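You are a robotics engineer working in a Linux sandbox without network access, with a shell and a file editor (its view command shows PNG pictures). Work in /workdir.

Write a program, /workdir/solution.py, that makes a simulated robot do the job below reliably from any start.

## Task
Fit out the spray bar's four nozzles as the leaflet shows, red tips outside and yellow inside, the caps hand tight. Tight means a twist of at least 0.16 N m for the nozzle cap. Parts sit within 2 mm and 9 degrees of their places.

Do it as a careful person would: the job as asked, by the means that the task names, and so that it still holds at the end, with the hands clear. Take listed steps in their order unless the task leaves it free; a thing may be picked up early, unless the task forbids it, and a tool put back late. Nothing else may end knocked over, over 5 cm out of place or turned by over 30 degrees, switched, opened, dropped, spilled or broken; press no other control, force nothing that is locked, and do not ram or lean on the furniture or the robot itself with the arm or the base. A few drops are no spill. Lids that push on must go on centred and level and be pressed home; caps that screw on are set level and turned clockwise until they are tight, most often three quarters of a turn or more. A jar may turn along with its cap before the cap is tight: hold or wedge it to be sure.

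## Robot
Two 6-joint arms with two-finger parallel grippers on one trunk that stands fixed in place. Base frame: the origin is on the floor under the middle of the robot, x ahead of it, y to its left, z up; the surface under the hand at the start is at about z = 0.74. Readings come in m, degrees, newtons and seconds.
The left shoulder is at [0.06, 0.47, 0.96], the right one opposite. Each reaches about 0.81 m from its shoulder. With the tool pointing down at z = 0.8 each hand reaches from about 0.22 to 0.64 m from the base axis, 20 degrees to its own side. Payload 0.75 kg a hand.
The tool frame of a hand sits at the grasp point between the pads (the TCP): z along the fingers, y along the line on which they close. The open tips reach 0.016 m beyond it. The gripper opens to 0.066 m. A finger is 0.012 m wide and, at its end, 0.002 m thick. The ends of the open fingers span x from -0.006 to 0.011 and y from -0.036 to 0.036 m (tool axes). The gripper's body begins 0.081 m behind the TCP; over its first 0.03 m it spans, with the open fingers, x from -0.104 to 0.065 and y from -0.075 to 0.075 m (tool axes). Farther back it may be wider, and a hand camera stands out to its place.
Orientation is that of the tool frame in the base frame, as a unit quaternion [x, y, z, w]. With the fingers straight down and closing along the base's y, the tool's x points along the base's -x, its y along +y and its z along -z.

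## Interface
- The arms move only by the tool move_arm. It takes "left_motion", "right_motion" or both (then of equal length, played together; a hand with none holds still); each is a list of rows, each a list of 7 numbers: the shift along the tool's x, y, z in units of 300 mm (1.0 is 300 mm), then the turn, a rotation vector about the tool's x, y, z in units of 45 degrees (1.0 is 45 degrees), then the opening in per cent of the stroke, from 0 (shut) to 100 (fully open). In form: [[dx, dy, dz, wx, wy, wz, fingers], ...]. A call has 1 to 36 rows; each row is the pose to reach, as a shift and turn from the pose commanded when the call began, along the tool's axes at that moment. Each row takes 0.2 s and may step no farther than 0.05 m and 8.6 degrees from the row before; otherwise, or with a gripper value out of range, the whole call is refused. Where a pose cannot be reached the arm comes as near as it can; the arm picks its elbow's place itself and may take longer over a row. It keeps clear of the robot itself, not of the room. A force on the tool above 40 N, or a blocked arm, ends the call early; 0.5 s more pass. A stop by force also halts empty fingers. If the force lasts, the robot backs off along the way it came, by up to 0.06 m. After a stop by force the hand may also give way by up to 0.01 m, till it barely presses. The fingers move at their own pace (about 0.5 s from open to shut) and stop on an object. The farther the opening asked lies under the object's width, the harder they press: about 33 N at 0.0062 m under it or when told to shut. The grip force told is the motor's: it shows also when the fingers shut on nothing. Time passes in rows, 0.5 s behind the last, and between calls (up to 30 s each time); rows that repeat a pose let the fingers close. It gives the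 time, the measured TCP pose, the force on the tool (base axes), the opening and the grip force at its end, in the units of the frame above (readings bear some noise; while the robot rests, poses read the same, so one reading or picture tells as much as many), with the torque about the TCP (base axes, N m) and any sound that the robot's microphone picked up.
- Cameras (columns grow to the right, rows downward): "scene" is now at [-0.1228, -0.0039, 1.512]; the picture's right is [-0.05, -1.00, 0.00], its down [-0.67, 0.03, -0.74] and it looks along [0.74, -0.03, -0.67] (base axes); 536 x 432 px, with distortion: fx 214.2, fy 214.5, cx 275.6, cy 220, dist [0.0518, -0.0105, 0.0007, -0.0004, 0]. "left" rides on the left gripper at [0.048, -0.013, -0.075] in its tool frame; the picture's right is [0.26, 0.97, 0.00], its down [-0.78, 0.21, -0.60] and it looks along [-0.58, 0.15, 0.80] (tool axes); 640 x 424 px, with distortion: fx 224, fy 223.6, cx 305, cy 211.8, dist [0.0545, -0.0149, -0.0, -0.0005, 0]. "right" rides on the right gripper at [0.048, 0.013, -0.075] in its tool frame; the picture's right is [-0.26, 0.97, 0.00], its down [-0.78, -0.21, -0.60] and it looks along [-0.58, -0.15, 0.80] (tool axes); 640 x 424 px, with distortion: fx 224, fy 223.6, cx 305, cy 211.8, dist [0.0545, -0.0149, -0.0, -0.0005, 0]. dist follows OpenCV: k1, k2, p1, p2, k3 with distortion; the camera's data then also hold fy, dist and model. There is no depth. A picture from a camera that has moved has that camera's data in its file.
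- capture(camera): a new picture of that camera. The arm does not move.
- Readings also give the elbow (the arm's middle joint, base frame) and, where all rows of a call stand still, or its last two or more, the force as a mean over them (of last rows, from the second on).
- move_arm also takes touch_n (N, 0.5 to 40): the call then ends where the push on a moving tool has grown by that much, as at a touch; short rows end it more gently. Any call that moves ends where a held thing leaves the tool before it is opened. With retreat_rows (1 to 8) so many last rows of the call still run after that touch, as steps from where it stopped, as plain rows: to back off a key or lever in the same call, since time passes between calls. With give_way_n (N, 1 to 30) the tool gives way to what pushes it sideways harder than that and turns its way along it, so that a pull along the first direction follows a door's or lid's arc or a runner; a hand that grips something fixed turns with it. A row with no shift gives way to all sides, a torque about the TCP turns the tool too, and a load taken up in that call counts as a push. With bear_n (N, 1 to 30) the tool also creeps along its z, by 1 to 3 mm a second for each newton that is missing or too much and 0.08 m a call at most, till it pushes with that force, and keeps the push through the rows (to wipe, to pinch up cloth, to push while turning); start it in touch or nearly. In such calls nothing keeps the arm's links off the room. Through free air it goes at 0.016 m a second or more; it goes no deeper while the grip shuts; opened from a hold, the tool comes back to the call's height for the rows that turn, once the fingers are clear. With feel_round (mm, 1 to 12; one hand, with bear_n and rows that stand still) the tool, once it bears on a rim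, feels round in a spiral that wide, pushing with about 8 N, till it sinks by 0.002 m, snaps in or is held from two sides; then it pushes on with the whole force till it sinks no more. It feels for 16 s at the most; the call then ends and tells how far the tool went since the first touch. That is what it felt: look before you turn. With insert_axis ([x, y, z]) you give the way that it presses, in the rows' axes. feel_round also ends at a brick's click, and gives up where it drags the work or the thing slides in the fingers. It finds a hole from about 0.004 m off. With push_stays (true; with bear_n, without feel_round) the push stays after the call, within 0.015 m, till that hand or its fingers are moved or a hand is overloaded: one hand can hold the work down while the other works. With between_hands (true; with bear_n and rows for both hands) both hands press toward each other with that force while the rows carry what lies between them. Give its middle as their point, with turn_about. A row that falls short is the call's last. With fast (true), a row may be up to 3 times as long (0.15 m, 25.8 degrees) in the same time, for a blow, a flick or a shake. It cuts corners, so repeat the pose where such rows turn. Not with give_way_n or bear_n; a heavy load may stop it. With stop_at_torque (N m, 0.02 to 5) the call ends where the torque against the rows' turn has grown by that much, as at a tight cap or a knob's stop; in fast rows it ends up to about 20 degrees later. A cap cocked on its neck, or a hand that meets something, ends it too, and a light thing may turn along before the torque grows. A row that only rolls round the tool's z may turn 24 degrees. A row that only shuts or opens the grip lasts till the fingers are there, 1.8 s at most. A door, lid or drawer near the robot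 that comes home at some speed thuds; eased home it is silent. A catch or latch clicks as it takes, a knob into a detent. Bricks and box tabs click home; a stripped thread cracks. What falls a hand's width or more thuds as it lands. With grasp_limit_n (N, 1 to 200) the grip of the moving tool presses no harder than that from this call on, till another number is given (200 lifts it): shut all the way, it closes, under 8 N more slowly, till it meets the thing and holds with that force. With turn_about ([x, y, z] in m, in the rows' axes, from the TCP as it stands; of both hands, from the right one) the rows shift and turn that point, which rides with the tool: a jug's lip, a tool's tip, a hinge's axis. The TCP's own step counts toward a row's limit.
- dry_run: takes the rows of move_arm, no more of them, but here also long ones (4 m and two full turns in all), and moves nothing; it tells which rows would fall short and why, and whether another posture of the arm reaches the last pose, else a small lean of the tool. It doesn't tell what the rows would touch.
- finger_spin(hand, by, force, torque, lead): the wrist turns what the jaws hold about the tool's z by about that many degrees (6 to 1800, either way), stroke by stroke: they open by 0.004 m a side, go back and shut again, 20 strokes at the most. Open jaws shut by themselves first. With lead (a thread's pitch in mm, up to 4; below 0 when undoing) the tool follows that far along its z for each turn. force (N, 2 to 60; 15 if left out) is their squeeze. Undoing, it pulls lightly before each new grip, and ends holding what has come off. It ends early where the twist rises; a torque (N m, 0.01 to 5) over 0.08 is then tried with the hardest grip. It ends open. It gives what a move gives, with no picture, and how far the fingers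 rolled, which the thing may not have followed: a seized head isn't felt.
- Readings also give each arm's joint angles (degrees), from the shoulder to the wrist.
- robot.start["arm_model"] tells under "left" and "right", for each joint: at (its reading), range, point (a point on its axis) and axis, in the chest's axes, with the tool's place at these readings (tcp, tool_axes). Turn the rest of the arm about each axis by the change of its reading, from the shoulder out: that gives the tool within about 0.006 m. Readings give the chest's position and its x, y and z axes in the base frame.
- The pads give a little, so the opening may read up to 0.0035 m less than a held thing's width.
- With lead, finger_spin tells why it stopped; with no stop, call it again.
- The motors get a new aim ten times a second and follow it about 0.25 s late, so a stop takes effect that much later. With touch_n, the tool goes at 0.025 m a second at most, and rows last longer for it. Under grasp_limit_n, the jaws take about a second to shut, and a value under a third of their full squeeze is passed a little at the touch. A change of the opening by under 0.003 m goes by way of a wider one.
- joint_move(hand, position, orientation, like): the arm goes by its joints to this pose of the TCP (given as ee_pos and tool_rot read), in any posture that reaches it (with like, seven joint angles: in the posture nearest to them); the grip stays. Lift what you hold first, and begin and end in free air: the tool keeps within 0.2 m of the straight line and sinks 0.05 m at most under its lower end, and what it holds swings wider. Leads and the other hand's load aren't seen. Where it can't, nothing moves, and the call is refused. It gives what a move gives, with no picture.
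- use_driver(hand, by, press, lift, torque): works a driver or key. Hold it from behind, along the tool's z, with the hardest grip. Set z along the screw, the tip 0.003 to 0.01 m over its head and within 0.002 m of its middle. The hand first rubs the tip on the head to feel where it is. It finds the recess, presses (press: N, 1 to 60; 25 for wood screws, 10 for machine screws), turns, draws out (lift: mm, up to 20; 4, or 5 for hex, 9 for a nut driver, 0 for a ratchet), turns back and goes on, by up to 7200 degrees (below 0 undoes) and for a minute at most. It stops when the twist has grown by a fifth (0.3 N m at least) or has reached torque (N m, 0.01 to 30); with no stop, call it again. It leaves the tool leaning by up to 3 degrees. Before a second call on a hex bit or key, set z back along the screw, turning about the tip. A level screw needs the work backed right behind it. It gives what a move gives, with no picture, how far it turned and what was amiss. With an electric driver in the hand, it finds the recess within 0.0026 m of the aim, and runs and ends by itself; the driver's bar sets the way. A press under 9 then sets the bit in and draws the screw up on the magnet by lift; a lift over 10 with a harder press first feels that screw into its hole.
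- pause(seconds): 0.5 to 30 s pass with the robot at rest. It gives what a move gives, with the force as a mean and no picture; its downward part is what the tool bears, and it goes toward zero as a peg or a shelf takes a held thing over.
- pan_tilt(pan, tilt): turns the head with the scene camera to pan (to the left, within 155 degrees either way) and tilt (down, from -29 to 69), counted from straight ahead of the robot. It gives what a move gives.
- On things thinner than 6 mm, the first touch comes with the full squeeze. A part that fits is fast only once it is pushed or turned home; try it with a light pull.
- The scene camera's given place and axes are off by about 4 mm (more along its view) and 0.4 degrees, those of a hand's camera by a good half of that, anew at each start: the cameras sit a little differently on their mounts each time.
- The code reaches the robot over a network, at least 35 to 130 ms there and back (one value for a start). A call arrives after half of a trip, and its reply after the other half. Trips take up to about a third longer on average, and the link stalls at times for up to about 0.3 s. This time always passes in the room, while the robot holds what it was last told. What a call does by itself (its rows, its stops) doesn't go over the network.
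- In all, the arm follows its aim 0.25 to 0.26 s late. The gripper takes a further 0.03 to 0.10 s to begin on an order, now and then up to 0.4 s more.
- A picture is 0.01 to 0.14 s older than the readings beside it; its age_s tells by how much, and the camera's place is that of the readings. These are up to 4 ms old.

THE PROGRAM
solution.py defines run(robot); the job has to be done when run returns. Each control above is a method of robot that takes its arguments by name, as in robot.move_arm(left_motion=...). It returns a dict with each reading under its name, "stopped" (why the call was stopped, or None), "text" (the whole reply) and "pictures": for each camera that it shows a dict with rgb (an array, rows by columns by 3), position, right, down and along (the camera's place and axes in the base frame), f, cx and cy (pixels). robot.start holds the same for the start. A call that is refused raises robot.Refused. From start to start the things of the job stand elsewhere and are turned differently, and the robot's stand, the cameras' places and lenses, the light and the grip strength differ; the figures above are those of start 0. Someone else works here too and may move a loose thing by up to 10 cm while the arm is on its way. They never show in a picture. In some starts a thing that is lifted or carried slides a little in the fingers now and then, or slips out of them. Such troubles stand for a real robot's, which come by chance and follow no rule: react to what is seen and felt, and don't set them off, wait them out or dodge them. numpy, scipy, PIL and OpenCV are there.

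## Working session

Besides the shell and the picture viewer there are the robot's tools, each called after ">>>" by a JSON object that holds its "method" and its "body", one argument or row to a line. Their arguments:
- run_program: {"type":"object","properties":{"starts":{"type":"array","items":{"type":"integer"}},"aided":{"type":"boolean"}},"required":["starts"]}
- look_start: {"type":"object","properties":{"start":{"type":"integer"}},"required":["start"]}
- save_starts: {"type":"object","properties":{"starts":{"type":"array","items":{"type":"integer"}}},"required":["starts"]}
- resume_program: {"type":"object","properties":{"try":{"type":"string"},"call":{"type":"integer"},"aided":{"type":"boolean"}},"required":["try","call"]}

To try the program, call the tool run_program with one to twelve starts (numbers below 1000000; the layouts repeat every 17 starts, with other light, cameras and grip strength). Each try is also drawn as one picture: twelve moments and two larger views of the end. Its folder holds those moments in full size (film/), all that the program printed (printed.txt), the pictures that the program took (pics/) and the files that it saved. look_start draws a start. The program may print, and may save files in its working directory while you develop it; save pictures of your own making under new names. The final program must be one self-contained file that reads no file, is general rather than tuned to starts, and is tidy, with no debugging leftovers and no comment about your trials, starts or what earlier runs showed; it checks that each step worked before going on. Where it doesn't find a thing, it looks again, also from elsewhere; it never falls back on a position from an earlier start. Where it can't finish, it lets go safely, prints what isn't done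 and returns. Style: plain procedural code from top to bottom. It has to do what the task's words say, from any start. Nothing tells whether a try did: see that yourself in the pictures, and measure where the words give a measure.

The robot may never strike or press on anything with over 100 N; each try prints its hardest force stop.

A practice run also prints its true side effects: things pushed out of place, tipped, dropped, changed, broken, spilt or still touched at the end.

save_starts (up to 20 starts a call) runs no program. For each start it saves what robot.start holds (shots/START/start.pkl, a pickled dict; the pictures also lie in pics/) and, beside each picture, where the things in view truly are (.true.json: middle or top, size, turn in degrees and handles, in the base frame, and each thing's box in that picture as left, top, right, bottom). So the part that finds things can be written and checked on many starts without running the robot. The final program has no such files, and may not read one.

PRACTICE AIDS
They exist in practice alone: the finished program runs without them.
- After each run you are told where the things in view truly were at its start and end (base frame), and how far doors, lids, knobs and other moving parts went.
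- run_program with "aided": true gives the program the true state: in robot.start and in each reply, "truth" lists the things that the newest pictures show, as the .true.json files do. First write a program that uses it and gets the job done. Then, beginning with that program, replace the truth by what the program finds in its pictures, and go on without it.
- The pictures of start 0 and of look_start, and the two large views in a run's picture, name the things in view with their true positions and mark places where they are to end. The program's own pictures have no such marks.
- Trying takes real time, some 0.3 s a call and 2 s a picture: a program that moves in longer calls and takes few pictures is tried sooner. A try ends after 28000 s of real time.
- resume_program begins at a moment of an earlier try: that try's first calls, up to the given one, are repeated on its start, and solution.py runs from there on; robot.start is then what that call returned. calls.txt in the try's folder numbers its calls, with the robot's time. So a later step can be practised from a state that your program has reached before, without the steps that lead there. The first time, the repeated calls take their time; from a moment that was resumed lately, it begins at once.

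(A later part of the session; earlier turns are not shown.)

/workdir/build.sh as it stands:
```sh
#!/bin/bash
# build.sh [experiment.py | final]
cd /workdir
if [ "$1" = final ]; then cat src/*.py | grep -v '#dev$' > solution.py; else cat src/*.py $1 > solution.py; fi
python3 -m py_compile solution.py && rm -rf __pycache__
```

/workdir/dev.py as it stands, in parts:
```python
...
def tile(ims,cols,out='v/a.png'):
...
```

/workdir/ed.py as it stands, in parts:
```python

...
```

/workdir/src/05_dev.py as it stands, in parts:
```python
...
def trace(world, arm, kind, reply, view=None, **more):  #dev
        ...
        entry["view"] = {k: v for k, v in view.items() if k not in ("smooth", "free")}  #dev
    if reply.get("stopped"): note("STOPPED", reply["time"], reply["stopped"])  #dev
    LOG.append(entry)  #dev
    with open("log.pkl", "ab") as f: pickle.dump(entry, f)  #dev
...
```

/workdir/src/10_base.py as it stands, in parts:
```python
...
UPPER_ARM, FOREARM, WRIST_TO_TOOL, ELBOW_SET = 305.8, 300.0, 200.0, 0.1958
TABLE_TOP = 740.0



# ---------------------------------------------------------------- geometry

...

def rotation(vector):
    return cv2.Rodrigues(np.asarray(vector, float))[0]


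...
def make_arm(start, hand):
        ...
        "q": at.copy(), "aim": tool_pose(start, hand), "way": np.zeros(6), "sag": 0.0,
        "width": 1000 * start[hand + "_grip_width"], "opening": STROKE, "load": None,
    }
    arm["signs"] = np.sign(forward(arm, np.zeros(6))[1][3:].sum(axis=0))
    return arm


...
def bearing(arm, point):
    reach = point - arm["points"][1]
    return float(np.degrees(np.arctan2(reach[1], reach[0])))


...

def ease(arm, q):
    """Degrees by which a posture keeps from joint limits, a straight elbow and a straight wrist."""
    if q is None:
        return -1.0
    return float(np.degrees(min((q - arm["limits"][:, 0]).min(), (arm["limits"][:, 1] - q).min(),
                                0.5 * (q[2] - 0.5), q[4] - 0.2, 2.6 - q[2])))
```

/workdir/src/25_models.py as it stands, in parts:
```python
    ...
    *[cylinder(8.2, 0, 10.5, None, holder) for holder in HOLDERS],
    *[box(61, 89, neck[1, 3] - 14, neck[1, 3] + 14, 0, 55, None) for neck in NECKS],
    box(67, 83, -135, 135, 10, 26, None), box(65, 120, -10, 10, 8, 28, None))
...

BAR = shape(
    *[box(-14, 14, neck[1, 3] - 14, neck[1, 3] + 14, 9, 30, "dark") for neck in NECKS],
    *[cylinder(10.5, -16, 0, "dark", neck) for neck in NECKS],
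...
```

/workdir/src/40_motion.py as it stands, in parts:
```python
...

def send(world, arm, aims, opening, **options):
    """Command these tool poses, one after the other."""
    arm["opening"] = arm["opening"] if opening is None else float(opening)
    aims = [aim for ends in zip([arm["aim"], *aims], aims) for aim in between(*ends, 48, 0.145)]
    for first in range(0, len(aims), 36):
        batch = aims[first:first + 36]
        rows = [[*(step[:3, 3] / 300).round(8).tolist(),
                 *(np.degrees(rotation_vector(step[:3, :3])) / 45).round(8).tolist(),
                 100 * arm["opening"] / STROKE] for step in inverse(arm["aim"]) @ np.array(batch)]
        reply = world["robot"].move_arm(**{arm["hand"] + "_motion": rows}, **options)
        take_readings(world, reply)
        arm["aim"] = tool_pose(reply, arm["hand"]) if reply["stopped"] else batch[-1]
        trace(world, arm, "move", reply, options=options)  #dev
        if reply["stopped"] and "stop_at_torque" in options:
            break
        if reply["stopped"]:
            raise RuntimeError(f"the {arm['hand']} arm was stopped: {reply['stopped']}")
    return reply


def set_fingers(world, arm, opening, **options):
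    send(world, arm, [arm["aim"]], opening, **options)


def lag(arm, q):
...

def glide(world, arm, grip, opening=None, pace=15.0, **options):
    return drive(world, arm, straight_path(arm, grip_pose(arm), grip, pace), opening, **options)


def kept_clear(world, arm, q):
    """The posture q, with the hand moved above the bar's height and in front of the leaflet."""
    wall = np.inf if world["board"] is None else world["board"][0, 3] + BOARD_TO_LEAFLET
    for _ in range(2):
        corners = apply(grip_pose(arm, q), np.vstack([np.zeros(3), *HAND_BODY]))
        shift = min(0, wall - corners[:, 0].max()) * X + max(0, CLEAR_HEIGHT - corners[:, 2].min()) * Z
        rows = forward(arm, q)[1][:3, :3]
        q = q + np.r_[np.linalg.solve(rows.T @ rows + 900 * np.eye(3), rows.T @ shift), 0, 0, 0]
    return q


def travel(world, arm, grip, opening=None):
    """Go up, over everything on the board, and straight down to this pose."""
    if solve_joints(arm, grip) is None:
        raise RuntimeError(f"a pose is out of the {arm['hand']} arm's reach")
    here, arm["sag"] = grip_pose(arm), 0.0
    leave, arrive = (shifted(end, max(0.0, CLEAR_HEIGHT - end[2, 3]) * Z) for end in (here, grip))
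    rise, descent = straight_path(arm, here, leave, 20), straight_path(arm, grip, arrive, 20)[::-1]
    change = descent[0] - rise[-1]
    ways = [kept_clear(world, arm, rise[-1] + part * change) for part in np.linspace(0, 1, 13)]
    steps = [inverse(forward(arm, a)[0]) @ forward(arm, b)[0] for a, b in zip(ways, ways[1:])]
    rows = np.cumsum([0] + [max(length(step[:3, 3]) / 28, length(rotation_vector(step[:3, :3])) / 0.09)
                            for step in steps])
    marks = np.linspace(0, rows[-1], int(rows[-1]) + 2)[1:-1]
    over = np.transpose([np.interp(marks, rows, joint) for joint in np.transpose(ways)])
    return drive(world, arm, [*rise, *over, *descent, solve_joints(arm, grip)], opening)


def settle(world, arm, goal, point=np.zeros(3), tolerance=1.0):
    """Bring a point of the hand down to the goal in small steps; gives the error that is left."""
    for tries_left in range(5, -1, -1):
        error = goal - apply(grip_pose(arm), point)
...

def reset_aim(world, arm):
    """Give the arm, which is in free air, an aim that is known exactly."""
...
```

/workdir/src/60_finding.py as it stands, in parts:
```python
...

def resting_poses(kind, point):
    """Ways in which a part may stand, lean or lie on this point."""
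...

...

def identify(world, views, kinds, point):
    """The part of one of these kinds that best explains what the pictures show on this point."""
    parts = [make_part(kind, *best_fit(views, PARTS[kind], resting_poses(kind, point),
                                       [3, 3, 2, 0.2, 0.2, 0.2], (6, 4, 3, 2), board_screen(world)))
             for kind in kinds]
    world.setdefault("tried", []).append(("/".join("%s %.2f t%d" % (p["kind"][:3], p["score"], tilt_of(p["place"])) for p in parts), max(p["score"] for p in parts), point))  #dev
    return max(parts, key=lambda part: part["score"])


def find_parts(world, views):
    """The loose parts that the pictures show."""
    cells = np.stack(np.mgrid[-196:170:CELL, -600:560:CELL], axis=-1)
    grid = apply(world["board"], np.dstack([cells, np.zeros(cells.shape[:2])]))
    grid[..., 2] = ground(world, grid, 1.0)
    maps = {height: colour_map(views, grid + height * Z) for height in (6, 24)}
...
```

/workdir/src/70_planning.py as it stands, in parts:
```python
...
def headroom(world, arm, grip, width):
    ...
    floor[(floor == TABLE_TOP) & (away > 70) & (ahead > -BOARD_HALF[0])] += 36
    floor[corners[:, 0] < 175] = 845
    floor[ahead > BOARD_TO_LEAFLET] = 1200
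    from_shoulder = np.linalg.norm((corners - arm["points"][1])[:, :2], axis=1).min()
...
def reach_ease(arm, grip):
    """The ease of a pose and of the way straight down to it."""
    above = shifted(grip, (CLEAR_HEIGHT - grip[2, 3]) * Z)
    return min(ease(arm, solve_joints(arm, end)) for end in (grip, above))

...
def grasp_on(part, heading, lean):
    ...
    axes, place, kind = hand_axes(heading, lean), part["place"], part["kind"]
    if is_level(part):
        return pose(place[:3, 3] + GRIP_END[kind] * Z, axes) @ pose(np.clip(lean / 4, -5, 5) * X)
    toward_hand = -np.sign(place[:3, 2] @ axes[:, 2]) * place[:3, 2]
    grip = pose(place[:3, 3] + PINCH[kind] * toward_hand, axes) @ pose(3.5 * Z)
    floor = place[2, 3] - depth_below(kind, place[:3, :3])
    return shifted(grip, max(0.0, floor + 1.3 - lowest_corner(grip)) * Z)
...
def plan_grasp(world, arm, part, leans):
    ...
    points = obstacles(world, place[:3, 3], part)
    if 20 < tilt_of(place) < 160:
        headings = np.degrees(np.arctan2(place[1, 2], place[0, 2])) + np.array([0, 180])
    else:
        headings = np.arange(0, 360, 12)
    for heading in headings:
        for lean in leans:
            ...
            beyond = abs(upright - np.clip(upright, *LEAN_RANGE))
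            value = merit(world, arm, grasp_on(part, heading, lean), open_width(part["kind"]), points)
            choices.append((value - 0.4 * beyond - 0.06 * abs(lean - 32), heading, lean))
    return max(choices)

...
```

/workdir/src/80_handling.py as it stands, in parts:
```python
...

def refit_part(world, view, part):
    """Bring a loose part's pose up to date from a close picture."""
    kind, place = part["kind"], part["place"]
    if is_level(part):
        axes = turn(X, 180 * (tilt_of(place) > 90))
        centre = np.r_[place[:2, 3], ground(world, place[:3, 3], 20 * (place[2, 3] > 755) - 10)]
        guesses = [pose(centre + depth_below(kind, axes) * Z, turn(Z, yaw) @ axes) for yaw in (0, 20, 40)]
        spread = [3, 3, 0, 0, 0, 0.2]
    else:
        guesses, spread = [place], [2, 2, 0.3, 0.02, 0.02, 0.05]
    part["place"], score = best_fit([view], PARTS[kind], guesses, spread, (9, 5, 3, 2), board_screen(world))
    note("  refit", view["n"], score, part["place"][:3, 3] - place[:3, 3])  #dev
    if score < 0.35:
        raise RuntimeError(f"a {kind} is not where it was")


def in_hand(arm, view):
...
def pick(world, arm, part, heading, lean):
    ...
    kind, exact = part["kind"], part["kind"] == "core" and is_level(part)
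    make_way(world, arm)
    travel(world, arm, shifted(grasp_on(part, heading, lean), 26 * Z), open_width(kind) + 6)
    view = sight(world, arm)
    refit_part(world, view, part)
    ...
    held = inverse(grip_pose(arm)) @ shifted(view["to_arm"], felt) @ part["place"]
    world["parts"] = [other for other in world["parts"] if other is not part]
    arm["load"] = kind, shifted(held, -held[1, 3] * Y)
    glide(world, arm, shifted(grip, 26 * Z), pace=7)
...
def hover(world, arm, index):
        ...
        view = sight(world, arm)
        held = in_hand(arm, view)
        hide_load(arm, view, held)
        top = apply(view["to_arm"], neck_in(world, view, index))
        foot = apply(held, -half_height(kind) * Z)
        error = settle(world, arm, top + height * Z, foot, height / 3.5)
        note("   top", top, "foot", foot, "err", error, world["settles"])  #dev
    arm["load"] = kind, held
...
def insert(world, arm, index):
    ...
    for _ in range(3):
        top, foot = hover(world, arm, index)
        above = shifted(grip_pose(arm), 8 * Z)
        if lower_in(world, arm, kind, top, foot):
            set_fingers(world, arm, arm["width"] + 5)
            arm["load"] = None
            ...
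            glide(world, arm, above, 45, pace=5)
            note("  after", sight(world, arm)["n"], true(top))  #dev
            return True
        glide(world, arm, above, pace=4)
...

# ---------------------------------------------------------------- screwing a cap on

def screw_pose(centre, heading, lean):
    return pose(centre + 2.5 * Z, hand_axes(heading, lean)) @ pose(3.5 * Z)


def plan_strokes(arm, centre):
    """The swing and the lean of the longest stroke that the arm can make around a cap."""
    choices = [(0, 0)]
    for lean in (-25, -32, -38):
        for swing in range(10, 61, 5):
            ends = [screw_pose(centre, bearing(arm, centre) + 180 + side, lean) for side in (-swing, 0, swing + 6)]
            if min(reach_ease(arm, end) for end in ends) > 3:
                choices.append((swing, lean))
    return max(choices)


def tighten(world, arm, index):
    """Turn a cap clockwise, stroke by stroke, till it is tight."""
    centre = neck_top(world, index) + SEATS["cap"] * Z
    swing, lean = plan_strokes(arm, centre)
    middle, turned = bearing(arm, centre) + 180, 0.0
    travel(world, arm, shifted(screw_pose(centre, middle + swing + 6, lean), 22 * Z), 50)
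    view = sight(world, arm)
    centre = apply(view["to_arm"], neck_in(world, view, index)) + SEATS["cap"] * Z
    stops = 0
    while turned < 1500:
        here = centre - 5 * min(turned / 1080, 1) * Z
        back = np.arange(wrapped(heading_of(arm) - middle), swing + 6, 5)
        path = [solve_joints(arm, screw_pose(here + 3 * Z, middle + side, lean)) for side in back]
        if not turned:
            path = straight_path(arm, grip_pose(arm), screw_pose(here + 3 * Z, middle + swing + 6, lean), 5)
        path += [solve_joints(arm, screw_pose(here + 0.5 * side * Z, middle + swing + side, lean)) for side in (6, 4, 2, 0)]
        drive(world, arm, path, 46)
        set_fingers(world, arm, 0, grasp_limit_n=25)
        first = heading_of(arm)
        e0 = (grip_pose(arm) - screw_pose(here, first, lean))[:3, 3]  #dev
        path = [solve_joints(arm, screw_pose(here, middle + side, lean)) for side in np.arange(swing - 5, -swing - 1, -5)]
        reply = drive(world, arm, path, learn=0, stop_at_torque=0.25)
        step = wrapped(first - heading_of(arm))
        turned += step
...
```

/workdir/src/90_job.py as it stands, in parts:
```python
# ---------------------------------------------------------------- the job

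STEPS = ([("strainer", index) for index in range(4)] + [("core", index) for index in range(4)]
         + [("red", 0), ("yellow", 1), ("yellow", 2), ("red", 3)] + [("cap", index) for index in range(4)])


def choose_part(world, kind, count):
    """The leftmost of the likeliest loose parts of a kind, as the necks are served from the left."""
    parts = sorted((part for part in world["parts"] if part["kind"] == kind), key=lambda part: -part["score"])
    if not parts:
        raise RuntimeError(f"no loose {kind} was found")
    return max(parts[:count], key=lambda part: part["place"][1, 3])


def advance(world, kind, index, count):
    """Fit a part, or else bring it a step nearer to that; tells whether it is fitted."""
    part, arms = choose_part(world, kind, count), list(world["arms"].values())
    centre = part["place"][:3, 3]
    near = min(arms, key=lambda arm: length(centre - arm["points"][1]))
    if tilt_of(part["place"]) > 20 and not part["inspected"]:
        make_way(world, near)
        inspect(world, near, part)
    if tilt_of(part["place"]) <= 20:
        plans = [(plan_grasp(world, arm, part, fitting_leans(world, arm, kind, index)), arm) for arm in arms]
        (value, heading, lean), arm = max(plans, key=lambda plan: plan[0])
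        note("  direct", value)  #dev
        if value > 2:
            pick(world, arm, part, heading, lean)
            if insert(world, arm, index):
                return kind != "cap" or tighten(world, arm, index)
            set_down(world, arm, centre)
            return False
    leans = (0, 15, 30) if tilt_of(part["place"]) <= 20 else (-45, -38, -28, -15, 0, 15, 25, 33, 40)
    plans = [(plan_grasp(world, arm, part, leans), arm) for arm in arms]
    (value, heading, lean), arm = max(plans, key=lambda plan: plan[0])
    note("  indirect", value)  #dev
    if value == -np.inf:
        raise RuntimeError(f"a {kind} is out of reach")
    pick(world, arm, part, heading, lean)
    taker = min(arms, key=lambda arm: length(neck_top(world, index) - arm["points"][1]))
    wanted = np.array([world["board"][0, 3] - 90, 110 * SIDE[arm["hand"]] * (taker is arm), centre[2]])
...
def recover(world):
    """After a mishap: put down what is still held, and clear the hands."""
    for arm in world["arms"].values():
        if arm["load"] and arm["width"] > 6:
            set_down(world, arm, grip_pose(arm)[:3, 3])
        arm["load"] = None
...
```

View /workdir/v/a.png

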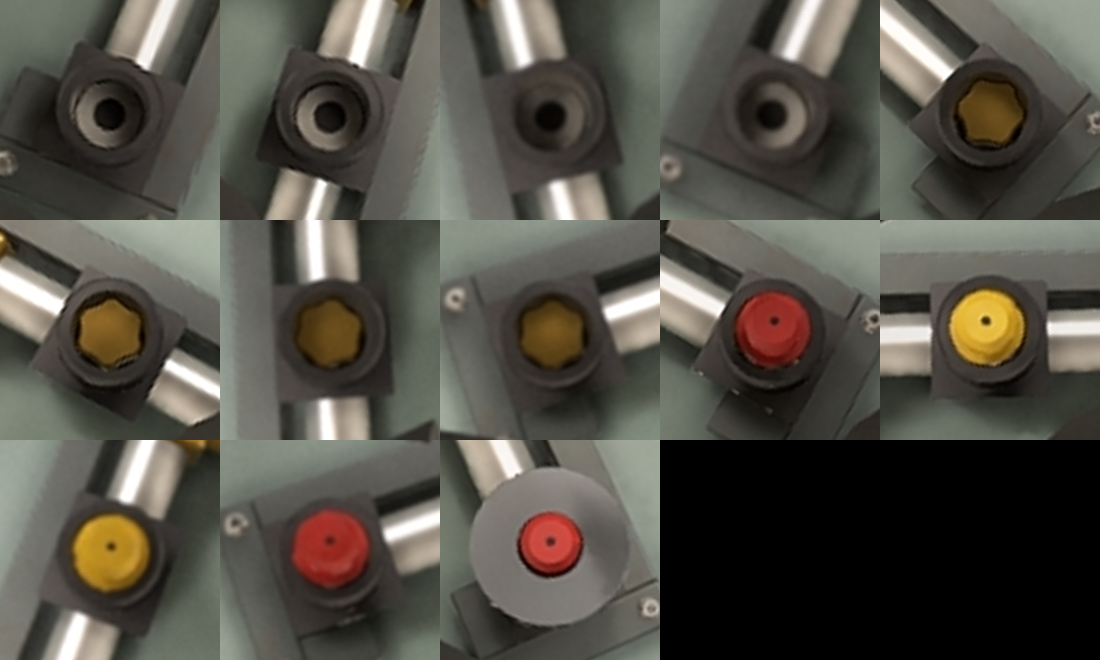

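```bash
cd /workdir && python3 - <<'E'
from ed import *
sub('src/10_base.py',
('''TABLE_TOP = 740.0



''','''TABLE_TOP = 740.0
DECK_FRONT, DECK_TOP = 178.0, 866.0  # the plate that carries the arms, with a margin


'''),
('''"opening": STROKE, "load": None,
''','''"opening": STROKE, "load": None,
        "aim_known": False,
'''))
redef('src/10_base.py','ease','''
def ease(arm, q):
    """Degrees by which a posture keeps from joint limits, a straight elbow and a straight wrist."""
    if q is None:
        return -1.0
    corners = apply(forward(arm, q)[0], np.vstack(HAND_BODY) + FINGERTIP)
    if ((corners[:, 0] < DECK_FRONT) & (corners[:, 2] < DECK_TOP)).any():
        return -1.0
    return float(np.degrees(min((q - arm["limits"][:, 0]).min(), (arm["limits"][:, 1] - q).min(),
                                0.5 * (q[2] - 0.5), q[4] - 0.2, 2.6 - q[2])))
''')
redef('src/40_motion.py','send','''
def send(world, arm, aims, opening, **options):
    """Command these tool poses, one after the other; tells whether the twist stopped the arm."""
    arm["opening"] = arm["opening"] if opening is None else float(opening)
    aims = [aim for ends in zip([arm["aim"], *aims], aims) for aim in between(*ends, 48, 0.145)]
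    for first in range(0, len(aims), 36):
        batch = aims[first:first + 36]
        rows = [[*(step[:3, 3] / 300).round(8).tolist(),
                 *(np.degrees(rotation_vector(step[:3, :3])) / 45).round(8).tolist(),
                 100 * arm["opening"] / STROKE] for step in inverse(arm["aim"]) @ np.array(batch)]
        reply = world["robot"].move_arm(**{arm["hand"] + "_motion": rows}, **options)
        take_readings(world, reply)
        arm["aim"] = batch[-1]
        trace(world, arm, "move", reply, options=options)  #dev
        hindrance = reply["stopped"] or next((key for key in reply if "out of reach" in key), None)
        if hindrance:
            note("HINDRANCE", hindrance, reply.get(hindrance))  #dev
            arm["way"], arm["aim_known"] = np.zeros(6), False
            arm["aim"] = forward(arm, arm["q"] + lag(arm, arm["q"]))[0]
            if "torque grew" in hindrance:
                return True
            raise RuntimeError(f"the robot reports: {hindrance}")
    return False
''')
sub('src/05_dev.py',('''    if reply.get("stopped"): note("STOPPED", reply["time"], reply["stopped"])  #dev
''',''))
redef('src/40_motion.py','kept_clear','''
def kept_clear(world, arm, q):
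    """The posture q, with the hand moved over the bar and the deck, and in front of the leaflet."""
    wall = np.inf if world["board"] is None else world["board"][0, 3] + BOARD_TO_LEAFLET
    for _ in range(2):
        corners = apply(grip_pose(arm, q), np.vstack([np.zeros(3), *HAND_BODY]))
        floor = np.where(corners[:, 0] < DECK_FRONT + 25, DECK_TOP + 25, CLEAR_HEIGHT)
        shift = min(0, wall - corners[:, 0].max()) * X + max(0, (floor - corners[:, 2]).max()) * Z
        rows = forward(arm, q)[1][:3, :3]
        q = q + np.r_[np.linalg.solve(rows.T @ rows + 900 * np.eye(3), rows.T @ shift), 0, 0, 0]
    return q


def raised(grip):
    return shifted(grip, max(0.0, CLEAR_HEIGHT - grip[2, 3]) * Z)


def reset_aim(world, arm):
    """Rise into free air, and give the arm an aim that is known exactly."""
    if grip_pose(arm)[2, 3] < CLEAR_HEIGHT:
        glide(world, arm, shifted(raised(grip_pose(arm)), 10 * Z))
    aim = forward(arm, arm["q"] + lag(arm, arm["q"]))[0]
    reply = world["robot"].joint_move(
        hand=arm["hand"], position=(aim[:3, 3] / 1000).tolist(),
        orientation=Rotation.from_matrix(aim[:3, :3]).as_quat().tolist(),
        like=np.degrees(np.insert(arm["q"], 2, 0.0)).tolist())
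    arm["aim"], arm["aim_known"] = aim, True
    before = grip_pose(arm)  #dev
    take_readings(world, reply)
    trace(world, arm, "joint", reply); note("reset", arm["hand"], (grip_pose(arm) - before)[:3, 3])  #dev
''')
s=open('src/40_motion.py').read(); a=s.rindex('def reset_aim'); open('src/40_motion.py','w').write(s[:a])
sub('src/40_motion.py',('''    here, arm["sag"] = grip_pose(arm), 0.0
    leave, arrive = (shifted(end, max(0.0, CLEAR_HEIGHT - end[2, 3]) * Z) for end in (here, grip))
    rise, descent = straight_path(arm, here, leave, 20), straight_path(arm, grip, arrive, 20)[::-1]
''','''    if not arm["aim_known"]:
        reset_aim(world, arm)
    here, arm["sag"] = grip_pose(arm), 0.0
    rise = straight_path(arm, here, raised(here), 20)
    descent = straight_path(arm, grip, raised(grip), 20)[::-1]
'''),('''    return drive(world, arm, [*rise, *over''','''    drive(world, arm, [*rise, *over'''),
('''def glide(world, arm, grip, opening=None, pace=15.0, **options):
    return drive(world, arm, straight_path(arm, grip_pose(arm), grip, pace), opening, **options)''',
'''def glide(world, arm, grip, opening=None, pace=15.0):
    drive(world, arm, straight_path(arm, grip_pose(arm), grip, pace), opening)'''))
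sub('src/70_planning.py',('''    above = shifted(grip, (CLEAR_HEIGHT - grip[2, 3]) * Z)
    return min(ease(arm, solve_joints(arm, end)) for end in (grip, above))''','''    return min(ease(arm, solve_joints(arm, end)) for end in (grip, raised(grip)))'''),
('''    floor[corners[:, 0] < 175] = 845
''','''    floor[corners[:, 0] < DECK_FRONT] = DECK_TOP
'''),
('''    if 20 < tilt_of(place) < 160:
        headings = np.degrees(np.arctan2(place[1, 2], place[0, 2])) + np.array([0, 180])
    else:
        headings = np.arange(0, 360, 12)
''','''    if is_level(part):
        headings = np.arange(0, 360, 12)
    else:
        headings = azimuth(place[:3, 2]) + np.array([0, 180])
'''),
('''            value = merit(world, arm, grasp_on(part, heading, lean), open_width(part["kind"]), points)
            choices.append((value - 0.4 * beyond - 0.06 * abs(lean - 32), heading, lean))
''','''            grip = grasp_on(part, heading, lean)
            value = merit(world, arm, grip, open_width(part["kind"]), points)
            value -= 4 * sum(length(((grip - other) / (1, 1, 1, 20))) < 1 for other in arm["missed"])
            choices.append((value - 0.4 * beyond - 0.06 * abs(lean - 32), heading, lean))
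'''))
sub('src/10_base.py',('''        "aim_known": False,
''','''        "aim_known": False, "missed": [],
'''),
('''    reach = point - arm["points"][1]
    return float(np.degrees(np.arctan2(reach[1], reach[0])))
''','''    return azimuth(point - arm["points"][1])
'''),
('''def rotation(vector):''','''def azimuth(v):
    return float(np.degrees(np.arctan2(v[1], v[0])))


def wrapped(degrees):
    return (degrees + 180) % 360 - 180


def rotation(vector):'''))
redef('src/70_planning.py','wrapped','')
sub('src/90_job.py',('''    for arm in world["arms"].values():
        reset_aim(world, arm)
''',''))
E
grep -n "reply\[\|learn" src/80_handling.py
```

```text
228:        reply = drive(world, arm, path, learn=0, stop_at_torque=0.25)
233:        note("   stroke", lean, round(step), round(turned), e0, e1, width, reply[arm["hand"] + "_ft_torque"], reply[arm["hand"] + "_wrist_force"], reply[arm["hand"] + "_grasp_force"])  #dev
234:        stops = stops + 1 if reply["stopped"] else 0
```

```bash
cd /workdir && python3 - <<'E'
from dev import *
best=[]
w,V=pickle.load(open('/tmp/sv21.pkl','rb'))
c=apply(w['board'],(210,0,110))
for v in V:
    px=pixels_of(v,np.array([c+(0,y,z) for y in(-150,150) for z in (-80,90)]))
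    best.append((is_free(v,px).sum(),-length(v['camera'][:3,3]-c),v['file']))
print(sorted(best)[-3:])
im=cv2.imread('start0/pics/000_scene.png'); print(im.shape)
E
ls -t v | head -30; ls runs/003_start0/pics runs/002_start1/pics | head -40
```

```text
[(np.int64(0), -217.69308424569505, 'runs/021_start21/pics/071_right.png'), (np.int64(0), -182.18489656077418, 'runs/021_start21/pics/035_left.png'), (np.int64(1), -215.97611575798547, 'runs/021_start21/pics/033_left.png')]
(432, 536, 3)
a.png
b.png
m32.png
m27.png
m23.png
m22.png
m21.png
m20.png
m19.png
m18.png
l7.png
l6.png
l5.png
l4.png
l3.png
l2.png
l1.png
l0.png
r16.png
s16.png
r15.png
s15.png
r14.png
s14.png
r13.png
s13.png
r12.png
s12.png
r11.png
s11.png
runs/002_start1/pics:
000_left.json
000_left.png
000_right.json
000_right.png
000_scene.json
000_scene.png

runs/003_start0/pics:
000_left.json
000_left.png
000_right.json
000_right.png
000_scene.json
000_scene.png
003_scene.json
003_scene.png
004_left.json
004_left.png
006_left.json
006_left.png
008_left.json
008_left.png
010_left.json
010_left.png
013_left.json
013_left.png
015_left.json
015_left.png
017_left.json
017_left.png
019_left.json
019_left.png
022_left.json
022_left.png
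```

```bash
cd /workdir && python3 - <<'E'
from dev import *
best=[]
for f in glob.glob('runs/003_start0/pics/*.png')+glob.glob('runs/025_start9/pics/*.png')[::3]:
    if 'scene' in f: continue
    im=cv2.imread(f); best.append(((im.min(2)>200).mean(),f))
best.sort(); print(best[-4:])
tile([cv2.imread(f) for _,f in best[-2:]],2)
E
```

```text
[(np.float64(0.10867482311320754), 'runs/003_start0/pics/013_left.png'), (np.float64(0.10947449882075472), 'runs/003_start0/pics/008_left.png'), (np.float64(0.20098393278301888), 'runs/003_start0/pics/006_left.png'), (np.float64(0.21058741155660377), 'runs/003_start0/pics/010_left.png')]
```

View /workdir/v/a.png

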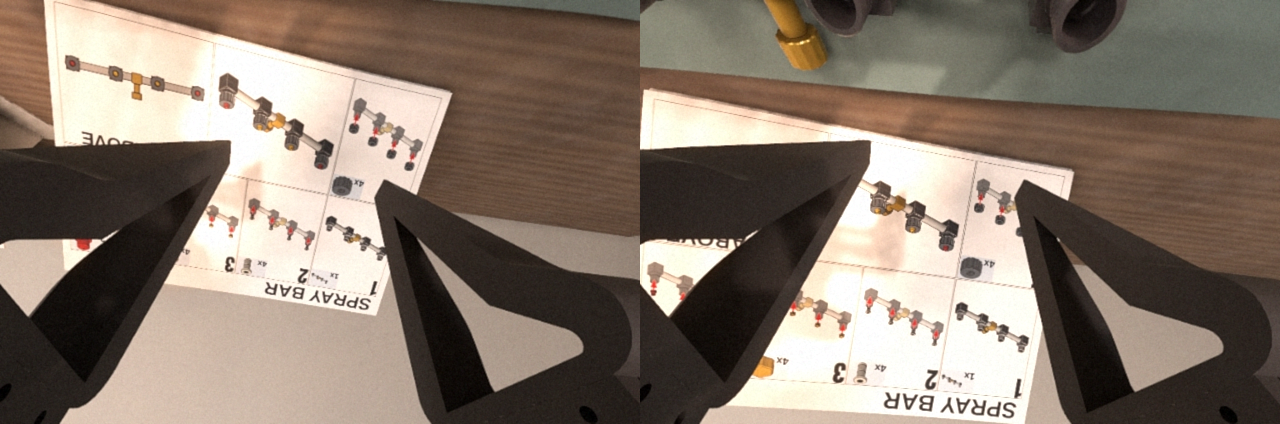

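```bash
cd /workdir && python3 - <<'E'
from ed import *
f='src/60_finding.py'
redef(f,'ground','''
def beyond_board(world, points):
    return (np.abs(on_board(world, points)[..., :2]) - BOARD_HALF).max(axis=-1)


def ground(world, points, margin=0.0):
    """The height of the board or the table under these points."""
    return TABLE_TOP + BOARD_THICK * (beyond_board(world, points) < margin)
''')
redef(f,'resting_poses','''
def resting_poses(kind, point, tilts):
    """Ways in which a part may stand, lean or lie on this point."""
    turns = [turn(Z, side) @ turn(Y, tilt) @ turn(Z, 30 * (side >= 180))
             for tilt in tilts for side in (range(0, 360, 30) if tilt % 180 else (0, 20, 40))]
    return [pose(point + depth_below(kind, axes) * Z, axes) for axes in turns]
''')
redef(f,'identify','''
def identify(world, views, kinds, point):
    """The part of one of these kinds that best explains what the pictures show on this point.

    Unless it may lean on the board's edge, a part most likely stands level.
    """
    fits, may_lean = [], -3 < beyond_board(world, point) < 20
    for kind in kinds:
        for tilts, play, favour in (((0, 180), 0.0, 0.01 if may_lean else 0.12), ((40, 90, 140), 0.2, 0)):
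            place, score = best_fit(views, PARTS[kind], resting_poses(kind, point, tilts),
                                    [3, 3, 2, play, play, 0.2], (6, 4, 3, 2), board_screen(world))
            fits.append((score + favour, make_part(kind, place, score)))
    return max(fits, key=lambda fit: fit[0])[1]
''')
redef(f,'inspect','''
def forget(world, part):
    world["parts"] = [other for other in world["parts"] if other is not part]


def inspect(world, arm, part):
    """Find from close by how a part stands or lies."""
    centre = part["place"][:3, 3]
    make_way(world, arm)
    views = views_around(world, arm, centre, azimuth(part["place"][:3, 2]) + 20)
    if len(views) > 1:
        part.update(identify(world, views, [part["kind"]], np.r_[centre[:2], ground(world, centre)]))
    part["inspected"] = True
    note("  inspect", part["kind"], [v["n"] for v in views], part["score"], part["place"][:3, 3], "tilt", tilt_of(part["place"]), azimuth(part["place"][:3, 2]), true(centre))  #dev
    if part["score"] < 0.45:
        forget(world, part)
''')
f='src/25_models.py'
sub(f,('''    *[box(61, 89, neck[1, 3] - 14, neck[1, 3] + 14, 0, 55, None) for neck in NECKS],''','''    *[box(59.5, 89.5, neck[1, 3] - 15, neck[1, 3] + 15, 0, 63, None) for neck in NECKS],'''),
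('''
BAR = shape(''','''NECK_WALL = box(BORE, 10.5, -4.4, 4.4, -30, 0, None)  # an eighth of it

BAR = shape('''))
f='src/80_handling.py'
redef(f,'refit_part','''
def refit_part(world, view, part):
    """Bring a loose part's pose up to date from a close picture."""
    kind, place = part["kind"], part["place"]
    guesses, spread = [place], [2, 2, 0.3, 0.02, 0.02, 0.05]
    base = place[2, 3] - depth_below(kind, place[:3, :3])
    floor = TABLE_TOP + BOARD_THICK * (base > TABLE_TOP + BOARD_THICK / 2)
    if is_level(part) and abs(base - floor) < 5:
        guesses = resting_poses(kind, np.r_[place[:2, 3], floor], [180 * (tilt_of(place) > 90)])
        spread = [3, 3, 0, 0, 0, 0.2]
    part["place"], score = best_fit([view], PARTS[kind], guesses, spread, (9, 5, 3, 2),
                                    board_screen(world))
    note("  refit", view["n"], score, part["place"][:3, 3] - place[:3, 3])  #dev
    if score < 0.35:
        raise RuntimeError(f"a {kind} is not where it was")
''')
sub(f,('''    make_way(world, arm)
    travel(world, arm, shifted(grasp_on(part, heading, lean), 26 * Z), open_width(kind) + 6)
''','''    arm["missed"].append(grasp_on(part, heading, lean))
    make_way(world, arm)
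    travel(world, arm, shifted(grasp_on(part, heading, lean), 26 * Z), open_width(kind) + 6)
'''),
('''    world["parts"] = [other for other in world["parts"] if other is not part]
''','''    forget(world, part)
    arm["missed"].pop()
'''),
('''        held = in_hand(arm, view)
        hide_load(arm, view, held)
''','''        held = in_hand(arm, view)
        if angle_between(held[:3, 2], arm["load"][1][:3, 2]) > 12:
            arm["load"] = kind, held
            return None, None
        hide_load(arm, view, held)
'''),
('''        top, foot = hover(world, arm, index)
''','''        top, foot = hover(world, arm, index)
        if top is None:
            break
'''),
('''            note("  after", sight(world, arm)["n"], true(top))  #dev
''',''))
s=open(f).read(); a=s.index('# ---------------------------------------------------------------- screwing')
open(f,'w').write(s[:a]+'''def nearest_arm(world, point):
    return min(world["arms"].values(), key=lambda arm: length(point - arm["points"][1]))


def part_on_neck(world, kind, index):
    """Look at a neck from above and aslant; gives the part of this kind that is there, if any."""
    arm, views = nearest_arm(world, neck_top(world, index)), []
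    heading = neck_heading(world, arm, index, 32)[1]
    make_way(world, arm)
    for back in (0, 70):
        point = neck_top(world, index) - back * turn(Z, heading) @ X
        travel(world, arm, raised(pose(point, hand_axes(heading, 32))), 50)
        views.append(sight(world, arm))
    neck = fit_pose(views, BAR, world["bar"], [0.3, 0.3, 0, 0, 0, 0.001], (3, 2))[0] @ NECKS[index]
    walls = [(NECK_WALL, neck @ pose(axes=turn(Z, side))) for side in range(0, 360, 45)]
    seat = neck[:3, 3] + (SEATS[kind] - half_height(kind)) * Z
    others = resting_poses(kind, seat + (SEATS[kind] < 0) * -SEATS[kind] * Z, (0, 30))
    place, score = best_fit(views, PARTS[kind], resting_poses(kind, seat - 2.5 * (kind == "cap") * Z, [0]),
                            [0.5, 0.5, 1.5, 0, 0, 0.2], (5, 4, 3, 2), walls)
    other = best_fit(views, PARTS[kind], others, [2, 2, 3, 0.2, 0.2, 0.2], (6, 4, 3, 2), walls)
    note("  on neck", views[0]["n"], kind, score, (place - neck)[:3, 3] - SEATS[kind] * Z, "other", other[1], (other[0] - neck)[:3, 3] - SEATS[kind] * Z, tilt_of(other[0]), true(seat))  #dev
    if other[1] > score + 0.1:
        place, score = other
    part = make_part(kind, place, score)
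    part["raised"] = place[2, 3] - neck[2, 3] - SEATS[kind]
    return part if score > 0.35 else None


''')
open('src/85_screwing.py','w').write('''# ---------------------------------------------------------------- screwing a cap on

THREAD_DEPTH, THREAD_TURN = 5.0, 1080.0


def screw_pose(centre, heading, lean):
    return pose(centre + 2.5 * Z, hand_axes(heading, lean)) @ pose(3.5 * Z)


def heading_of(arm):
    return azimuth(np.cross(Z, grip_pose(arm)[:3, 1]))


def plan_strokes(arm, centre):
    """The swing to either side, and the lean, of the longest stroke around a cap."""
    choices, middle = [(0, 0)], bearing(arm, centre) + 180
    for lean in (-25, -32, -38):
        for swing in range(10, 61, 5):
            ends = [screw_pose(centre, middle + side, lean) for side in (-swing, 0, swing + 6)]
            if min(reach_ease(arm, end) for end in ends) > 3:
                choices.append((swing, lean))
    return max(choices)


def screw_on(world, index, sunk):
    """Turn a cap clockwise, stroke by stroke, till the twist stops the hand; gives the angle.

    The leaning hand swings around the cap's axis, and follows the cap down its thread.
    """
    centre = neck_top(world, index) + SEATS["cap"] * Z
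    arm = max(world["arms"].values(), key=lambda arm: (plan_strokes(arm, centre),
                                                      arm is nearest_arm(world, centre)))
    (swing, lean), middle = plan_strokes(arm, centre), bearing(arm, centre) + 180
    make_way(world, arm)
    travel(world, arm, shifted(screw_pose(centre, middle + swing + 6, lean), 22 * Z), 50)
    view = sight(world, arm)
    centre = apply(view["to_arm"], neck_in(world, view, index)) + SEATS["cap"] * Z
    glide(world, arm, screw_pose(centre + (3 - sunk) * Z, middle + swing + 6, lean), 46, pace=5)
    turned, stopped = 0.0, False
    while turned < 1.3 * THREAD_TURN and not stopped:
        depth = min(sunk + THREAD_DEPTH * turned / THREAD_TURN, THREAD_DEPTH)
        back = [(side, 3) for side in np.arange(wrapped(heading_of(arm) - middle), swing + 6, 6)]
        back += [(swing + side, side / 2) for side in (6, 4, 2, 0)]
        forth = [(side, 0) for side in np.arange(swing - 5, -swing - 1, -5)]
        back, forth = ([solve_joints(arm, screw_pose(centre + (lift - depth) * Z, middle + side, lean))
                        for side, lift in way] for way in (back, forth))
        drive(world, arm, back)
        set_fingers(world, arm, 0, grasp_limit_n=25 if sunk < THREAD_DEPTH / 2 else 200)
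        if abs(arm["width"] - 2 * RADII["cap"]) > 5:
            raise RuntimeError("the fingers missed a cap")
        first = heading_of(arm)
        e0 = (grip_pose(arm) - screw_pose(centre - depth * Z, first, lean))[:3, 3]  #dev
        stopped = drive(world, arm, forth, stop_at_torque=0.25)
        turned += wrapped(first - heading_of(arm))
        reply = LOG[-1]["reply"]; note("   stroke", arm["hand"], swing, lean, round(turned), e0, (grip_pose(arm) - screw_pose(centre - depth * Z, heading_of(arm), lean))[:3, 3], arm["width"], reply[arm["hand"] + "_ft_torque"][2], reply[arm["hand"] + "_wrist_force"], reply[arm["hand"] + "_grasp_force"])  #dev
        set_fingers(world, arm, 46)
    glide(world, arm, shifted(grip_pose(arm), 22 * Z), pace=5)
    return turned


''')
open('src/90_job.py','w').write('''# ---------------------------------------------------------------- the job

STEPS = [(kind, index) for kinds in (["strainer"] * 4, ["core"] * 4, ["red", "yellow", "yellow", "red"],
                                     ["cap"] * 4) for index, kind in enumerate(kinds)]


def choose_part(world, kind, count):
    """The leftmost of the likeliest loose parts of a kind, as the necks are served from the left."""
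    parts = [part for part in world["parts"] if part["kind"] == kind]
    if not parts:
        raise RuntimeError(f"no loose {kind} was found")
    parts.sort(key=lambda part: 0.001 * max(beyond_board(world, part["place"][:3, 3]), 70) - part["score"])
    return max(parts[:count], key=lambda part: part["place"][1, 3])


def best_grasp(world, part, leans):
    """The merit, arm, heading and lean of the best grasp, given the leans allowed for each hand."""
    plans = {hand: plan_grasp(world, arm, part, leans[hand]) for hand, arm in world["arms"].items()}
    hand = max(HANDS, key=plans.get)
    return plans[hand][0], world["arms"][hand], *plans[hand][1:]


def restand(world, part, index):
    """Move a part that can't be fitted as it is: more upright, and nearer to the neck's arm."""
    upright = tilt_of(part["place"]) <= 20
    leans = (0, 15, 30) if upright else (-45, -38, -28, -15, 0, 15, 25, 33, 40)
    value, arm, heading, lean = best_grasp(world, part, dict.fromkeys(HANDS, leans))
    note("  indirect", value)  #dev
    if value == -np.inf:
        raise RuntimeError(f"a {part['kind']} is out of reach")
    pick(world, arm, part, heading, lean)
    taker = nearest_arm(world, neck_top(world, index))
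    wanted = world["board"][:3, 3] * (1, 0, 1) + (-90, 110 * SIDE[arm["hand"]] * (taker is arm), 0)
    set_down(world, arm, wanted, taker, fitting_leans(world, taker, part["kind"], index))


def bring_part(world, kind, index, count):
    """Put a loose part on a neck, or else bring it a step nearer to that."""
    part = choose_part(world, kind, count)
    centre = part["place"][:3, 3]
    if not part["inspected"] and (tilt_of(part["place"]) > 20 or -3 < beyond_board(world, centre) < 13):
        return inspect(world, nearest_arm(world, centre), part)
    leans = {hand: fitting_leans(world, arm, kind, index) * (tilt_of(part["place"]) <= 20)
             for hand, arm in world["arms"].items()}
    value, arm, heading, lean = best_grasp(world, part, leans)
    note("  direct", value)  #dev
    if value < 2:
        return restand(world, part, index)
    pick(world, arm, part, heading, lean)
    world["neck_visited"] = True
    if not insert(world, arm, index):
        world["neck_visited"] = False
        set_down(world, arm, centre)


def check_neck(world, kind, index):
    """Tell whether a part sits as it should; if not, screw it on further or take it off again."""
    part = part_on_neck(world, kind, index)
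    if part is None:
        world["neck_visited"] = False
    elif part["raised"] > 3 or tilt_of(part["place"]) > 10:
        restand(world, part, index)
    elif kind == "cap":
        sunk = np.clip(-part["raised"], 0, THREAD_DEPTH)
        return screw_on(world, index, sunk) < 45 and sunk > THREAD_DEPTH / 2
    else:
        return True
    return False


def clear_hands(world):
    """Put down what is still held, and open the fingers."""
    for arm in world["arms"].values():
        if arm["load"] and arm["width"] > 6:
            set_down(world, arm, grip_pose(arm)[:3, 3])
        elif arm["opening"] == 0:
            set_fingers(world, arm, arm["width"] + 12)
        arm["load"] = None


def do_step(world, kind, index, count):
    """Work on a neck till its next part sits; after a mishap the table is looked over anew."""
    world["neck_visited"] = False
    for _ in range(16):
        try:
            if not world["surveyed"]:
                clear_hands(world)
                take_stock(world)
                world["surveyed"] = True
                keep(world, "t%d" % world["done"]); note("call", world["calls"])  #dev
            if not world["neck_visited"]:
                bring_part(world, kind, index, count)
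            if world["neck_visited"] and check_neck(world, kind, index):
                return True
        except (RuntimeError, world["robot"].Refused) as trouble:
            print(f"Looking again, as {trouble}.")
            note("TROUBLE", trouble); world["troubles"] = world.get("troubles", 0) + 1  #dev
            if world["troubles"] > 4: return False  #dev
            world["surveyed"] = False
    return False


def work(world):
    for number, (kind, index) in enumerate(STEPS):
        if number < world["done"] or number >= world.get("until", 99): continue  #dev
        note("STEP", number, kind, index, "call", world["calls"], "time", world.get("time")); keep(world, "s%d" % number)  #dev
        if not do_step(world, kind, index, sum(other == kind for other, _ in STEPS[number:])):
            return
        world["done"] += 1


def run(robot):
    world = {"robot": robot, "arms": {hand: make_arm(robot.start, hand) for hand in HANDS},
             "board": None, "parts": [], "surveyed": False, "done": 0}
    world["calls"] = 0  #dev
    world.update(globals().get("EXTRA", {}))  #dev
    work(world)
    make_way(world, None)
''')
E
cat > x/e16.py <<'E'
def run(robot):
    world = {"robot": robot, "arms": {hand: make_arm(robot.start, hand) for hand in HANDS}, "board": None, "parts": [], "surveyed": False, "done": 0, "calls": 0}
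    troubles=0
    for n in range(22):
        try:
            if not world["surveyed"]:
                clear_hands(world); take_stock(world); world["surveyed"]=True
            odd=[p for p in world["parts"] if p["kind"]!="blue" and tilt_of(p["place"])>20 and beyond_board(world,p["place"][:3,3])<100]
            odd+=[p for p in world["parts"] if p["score"]==1.0]
            note("STEP",n,"odd",len(odd),"call",world["calls"],"time",world["time"]); keep(world,"s%d"%n)
            if not odd: break
            part=odd[0]; c=part["place"][:3,3]
            if not part["inspected"]: inspect(world,nearest_arm(world,c),part)
            else: restand(world,part,int(np.clip(1.5-c[1]/150,0,3)))
        except RuntimeError as e:
            note("TROUBLE",e); world["surveyed"]=False; troubles+=1
            if troubles>1: break
    arm=world["arms"]["left"]; make_way(world,None); look(world,arm)
E
./build.sh x/e16.py
```

```text
(no output)
```

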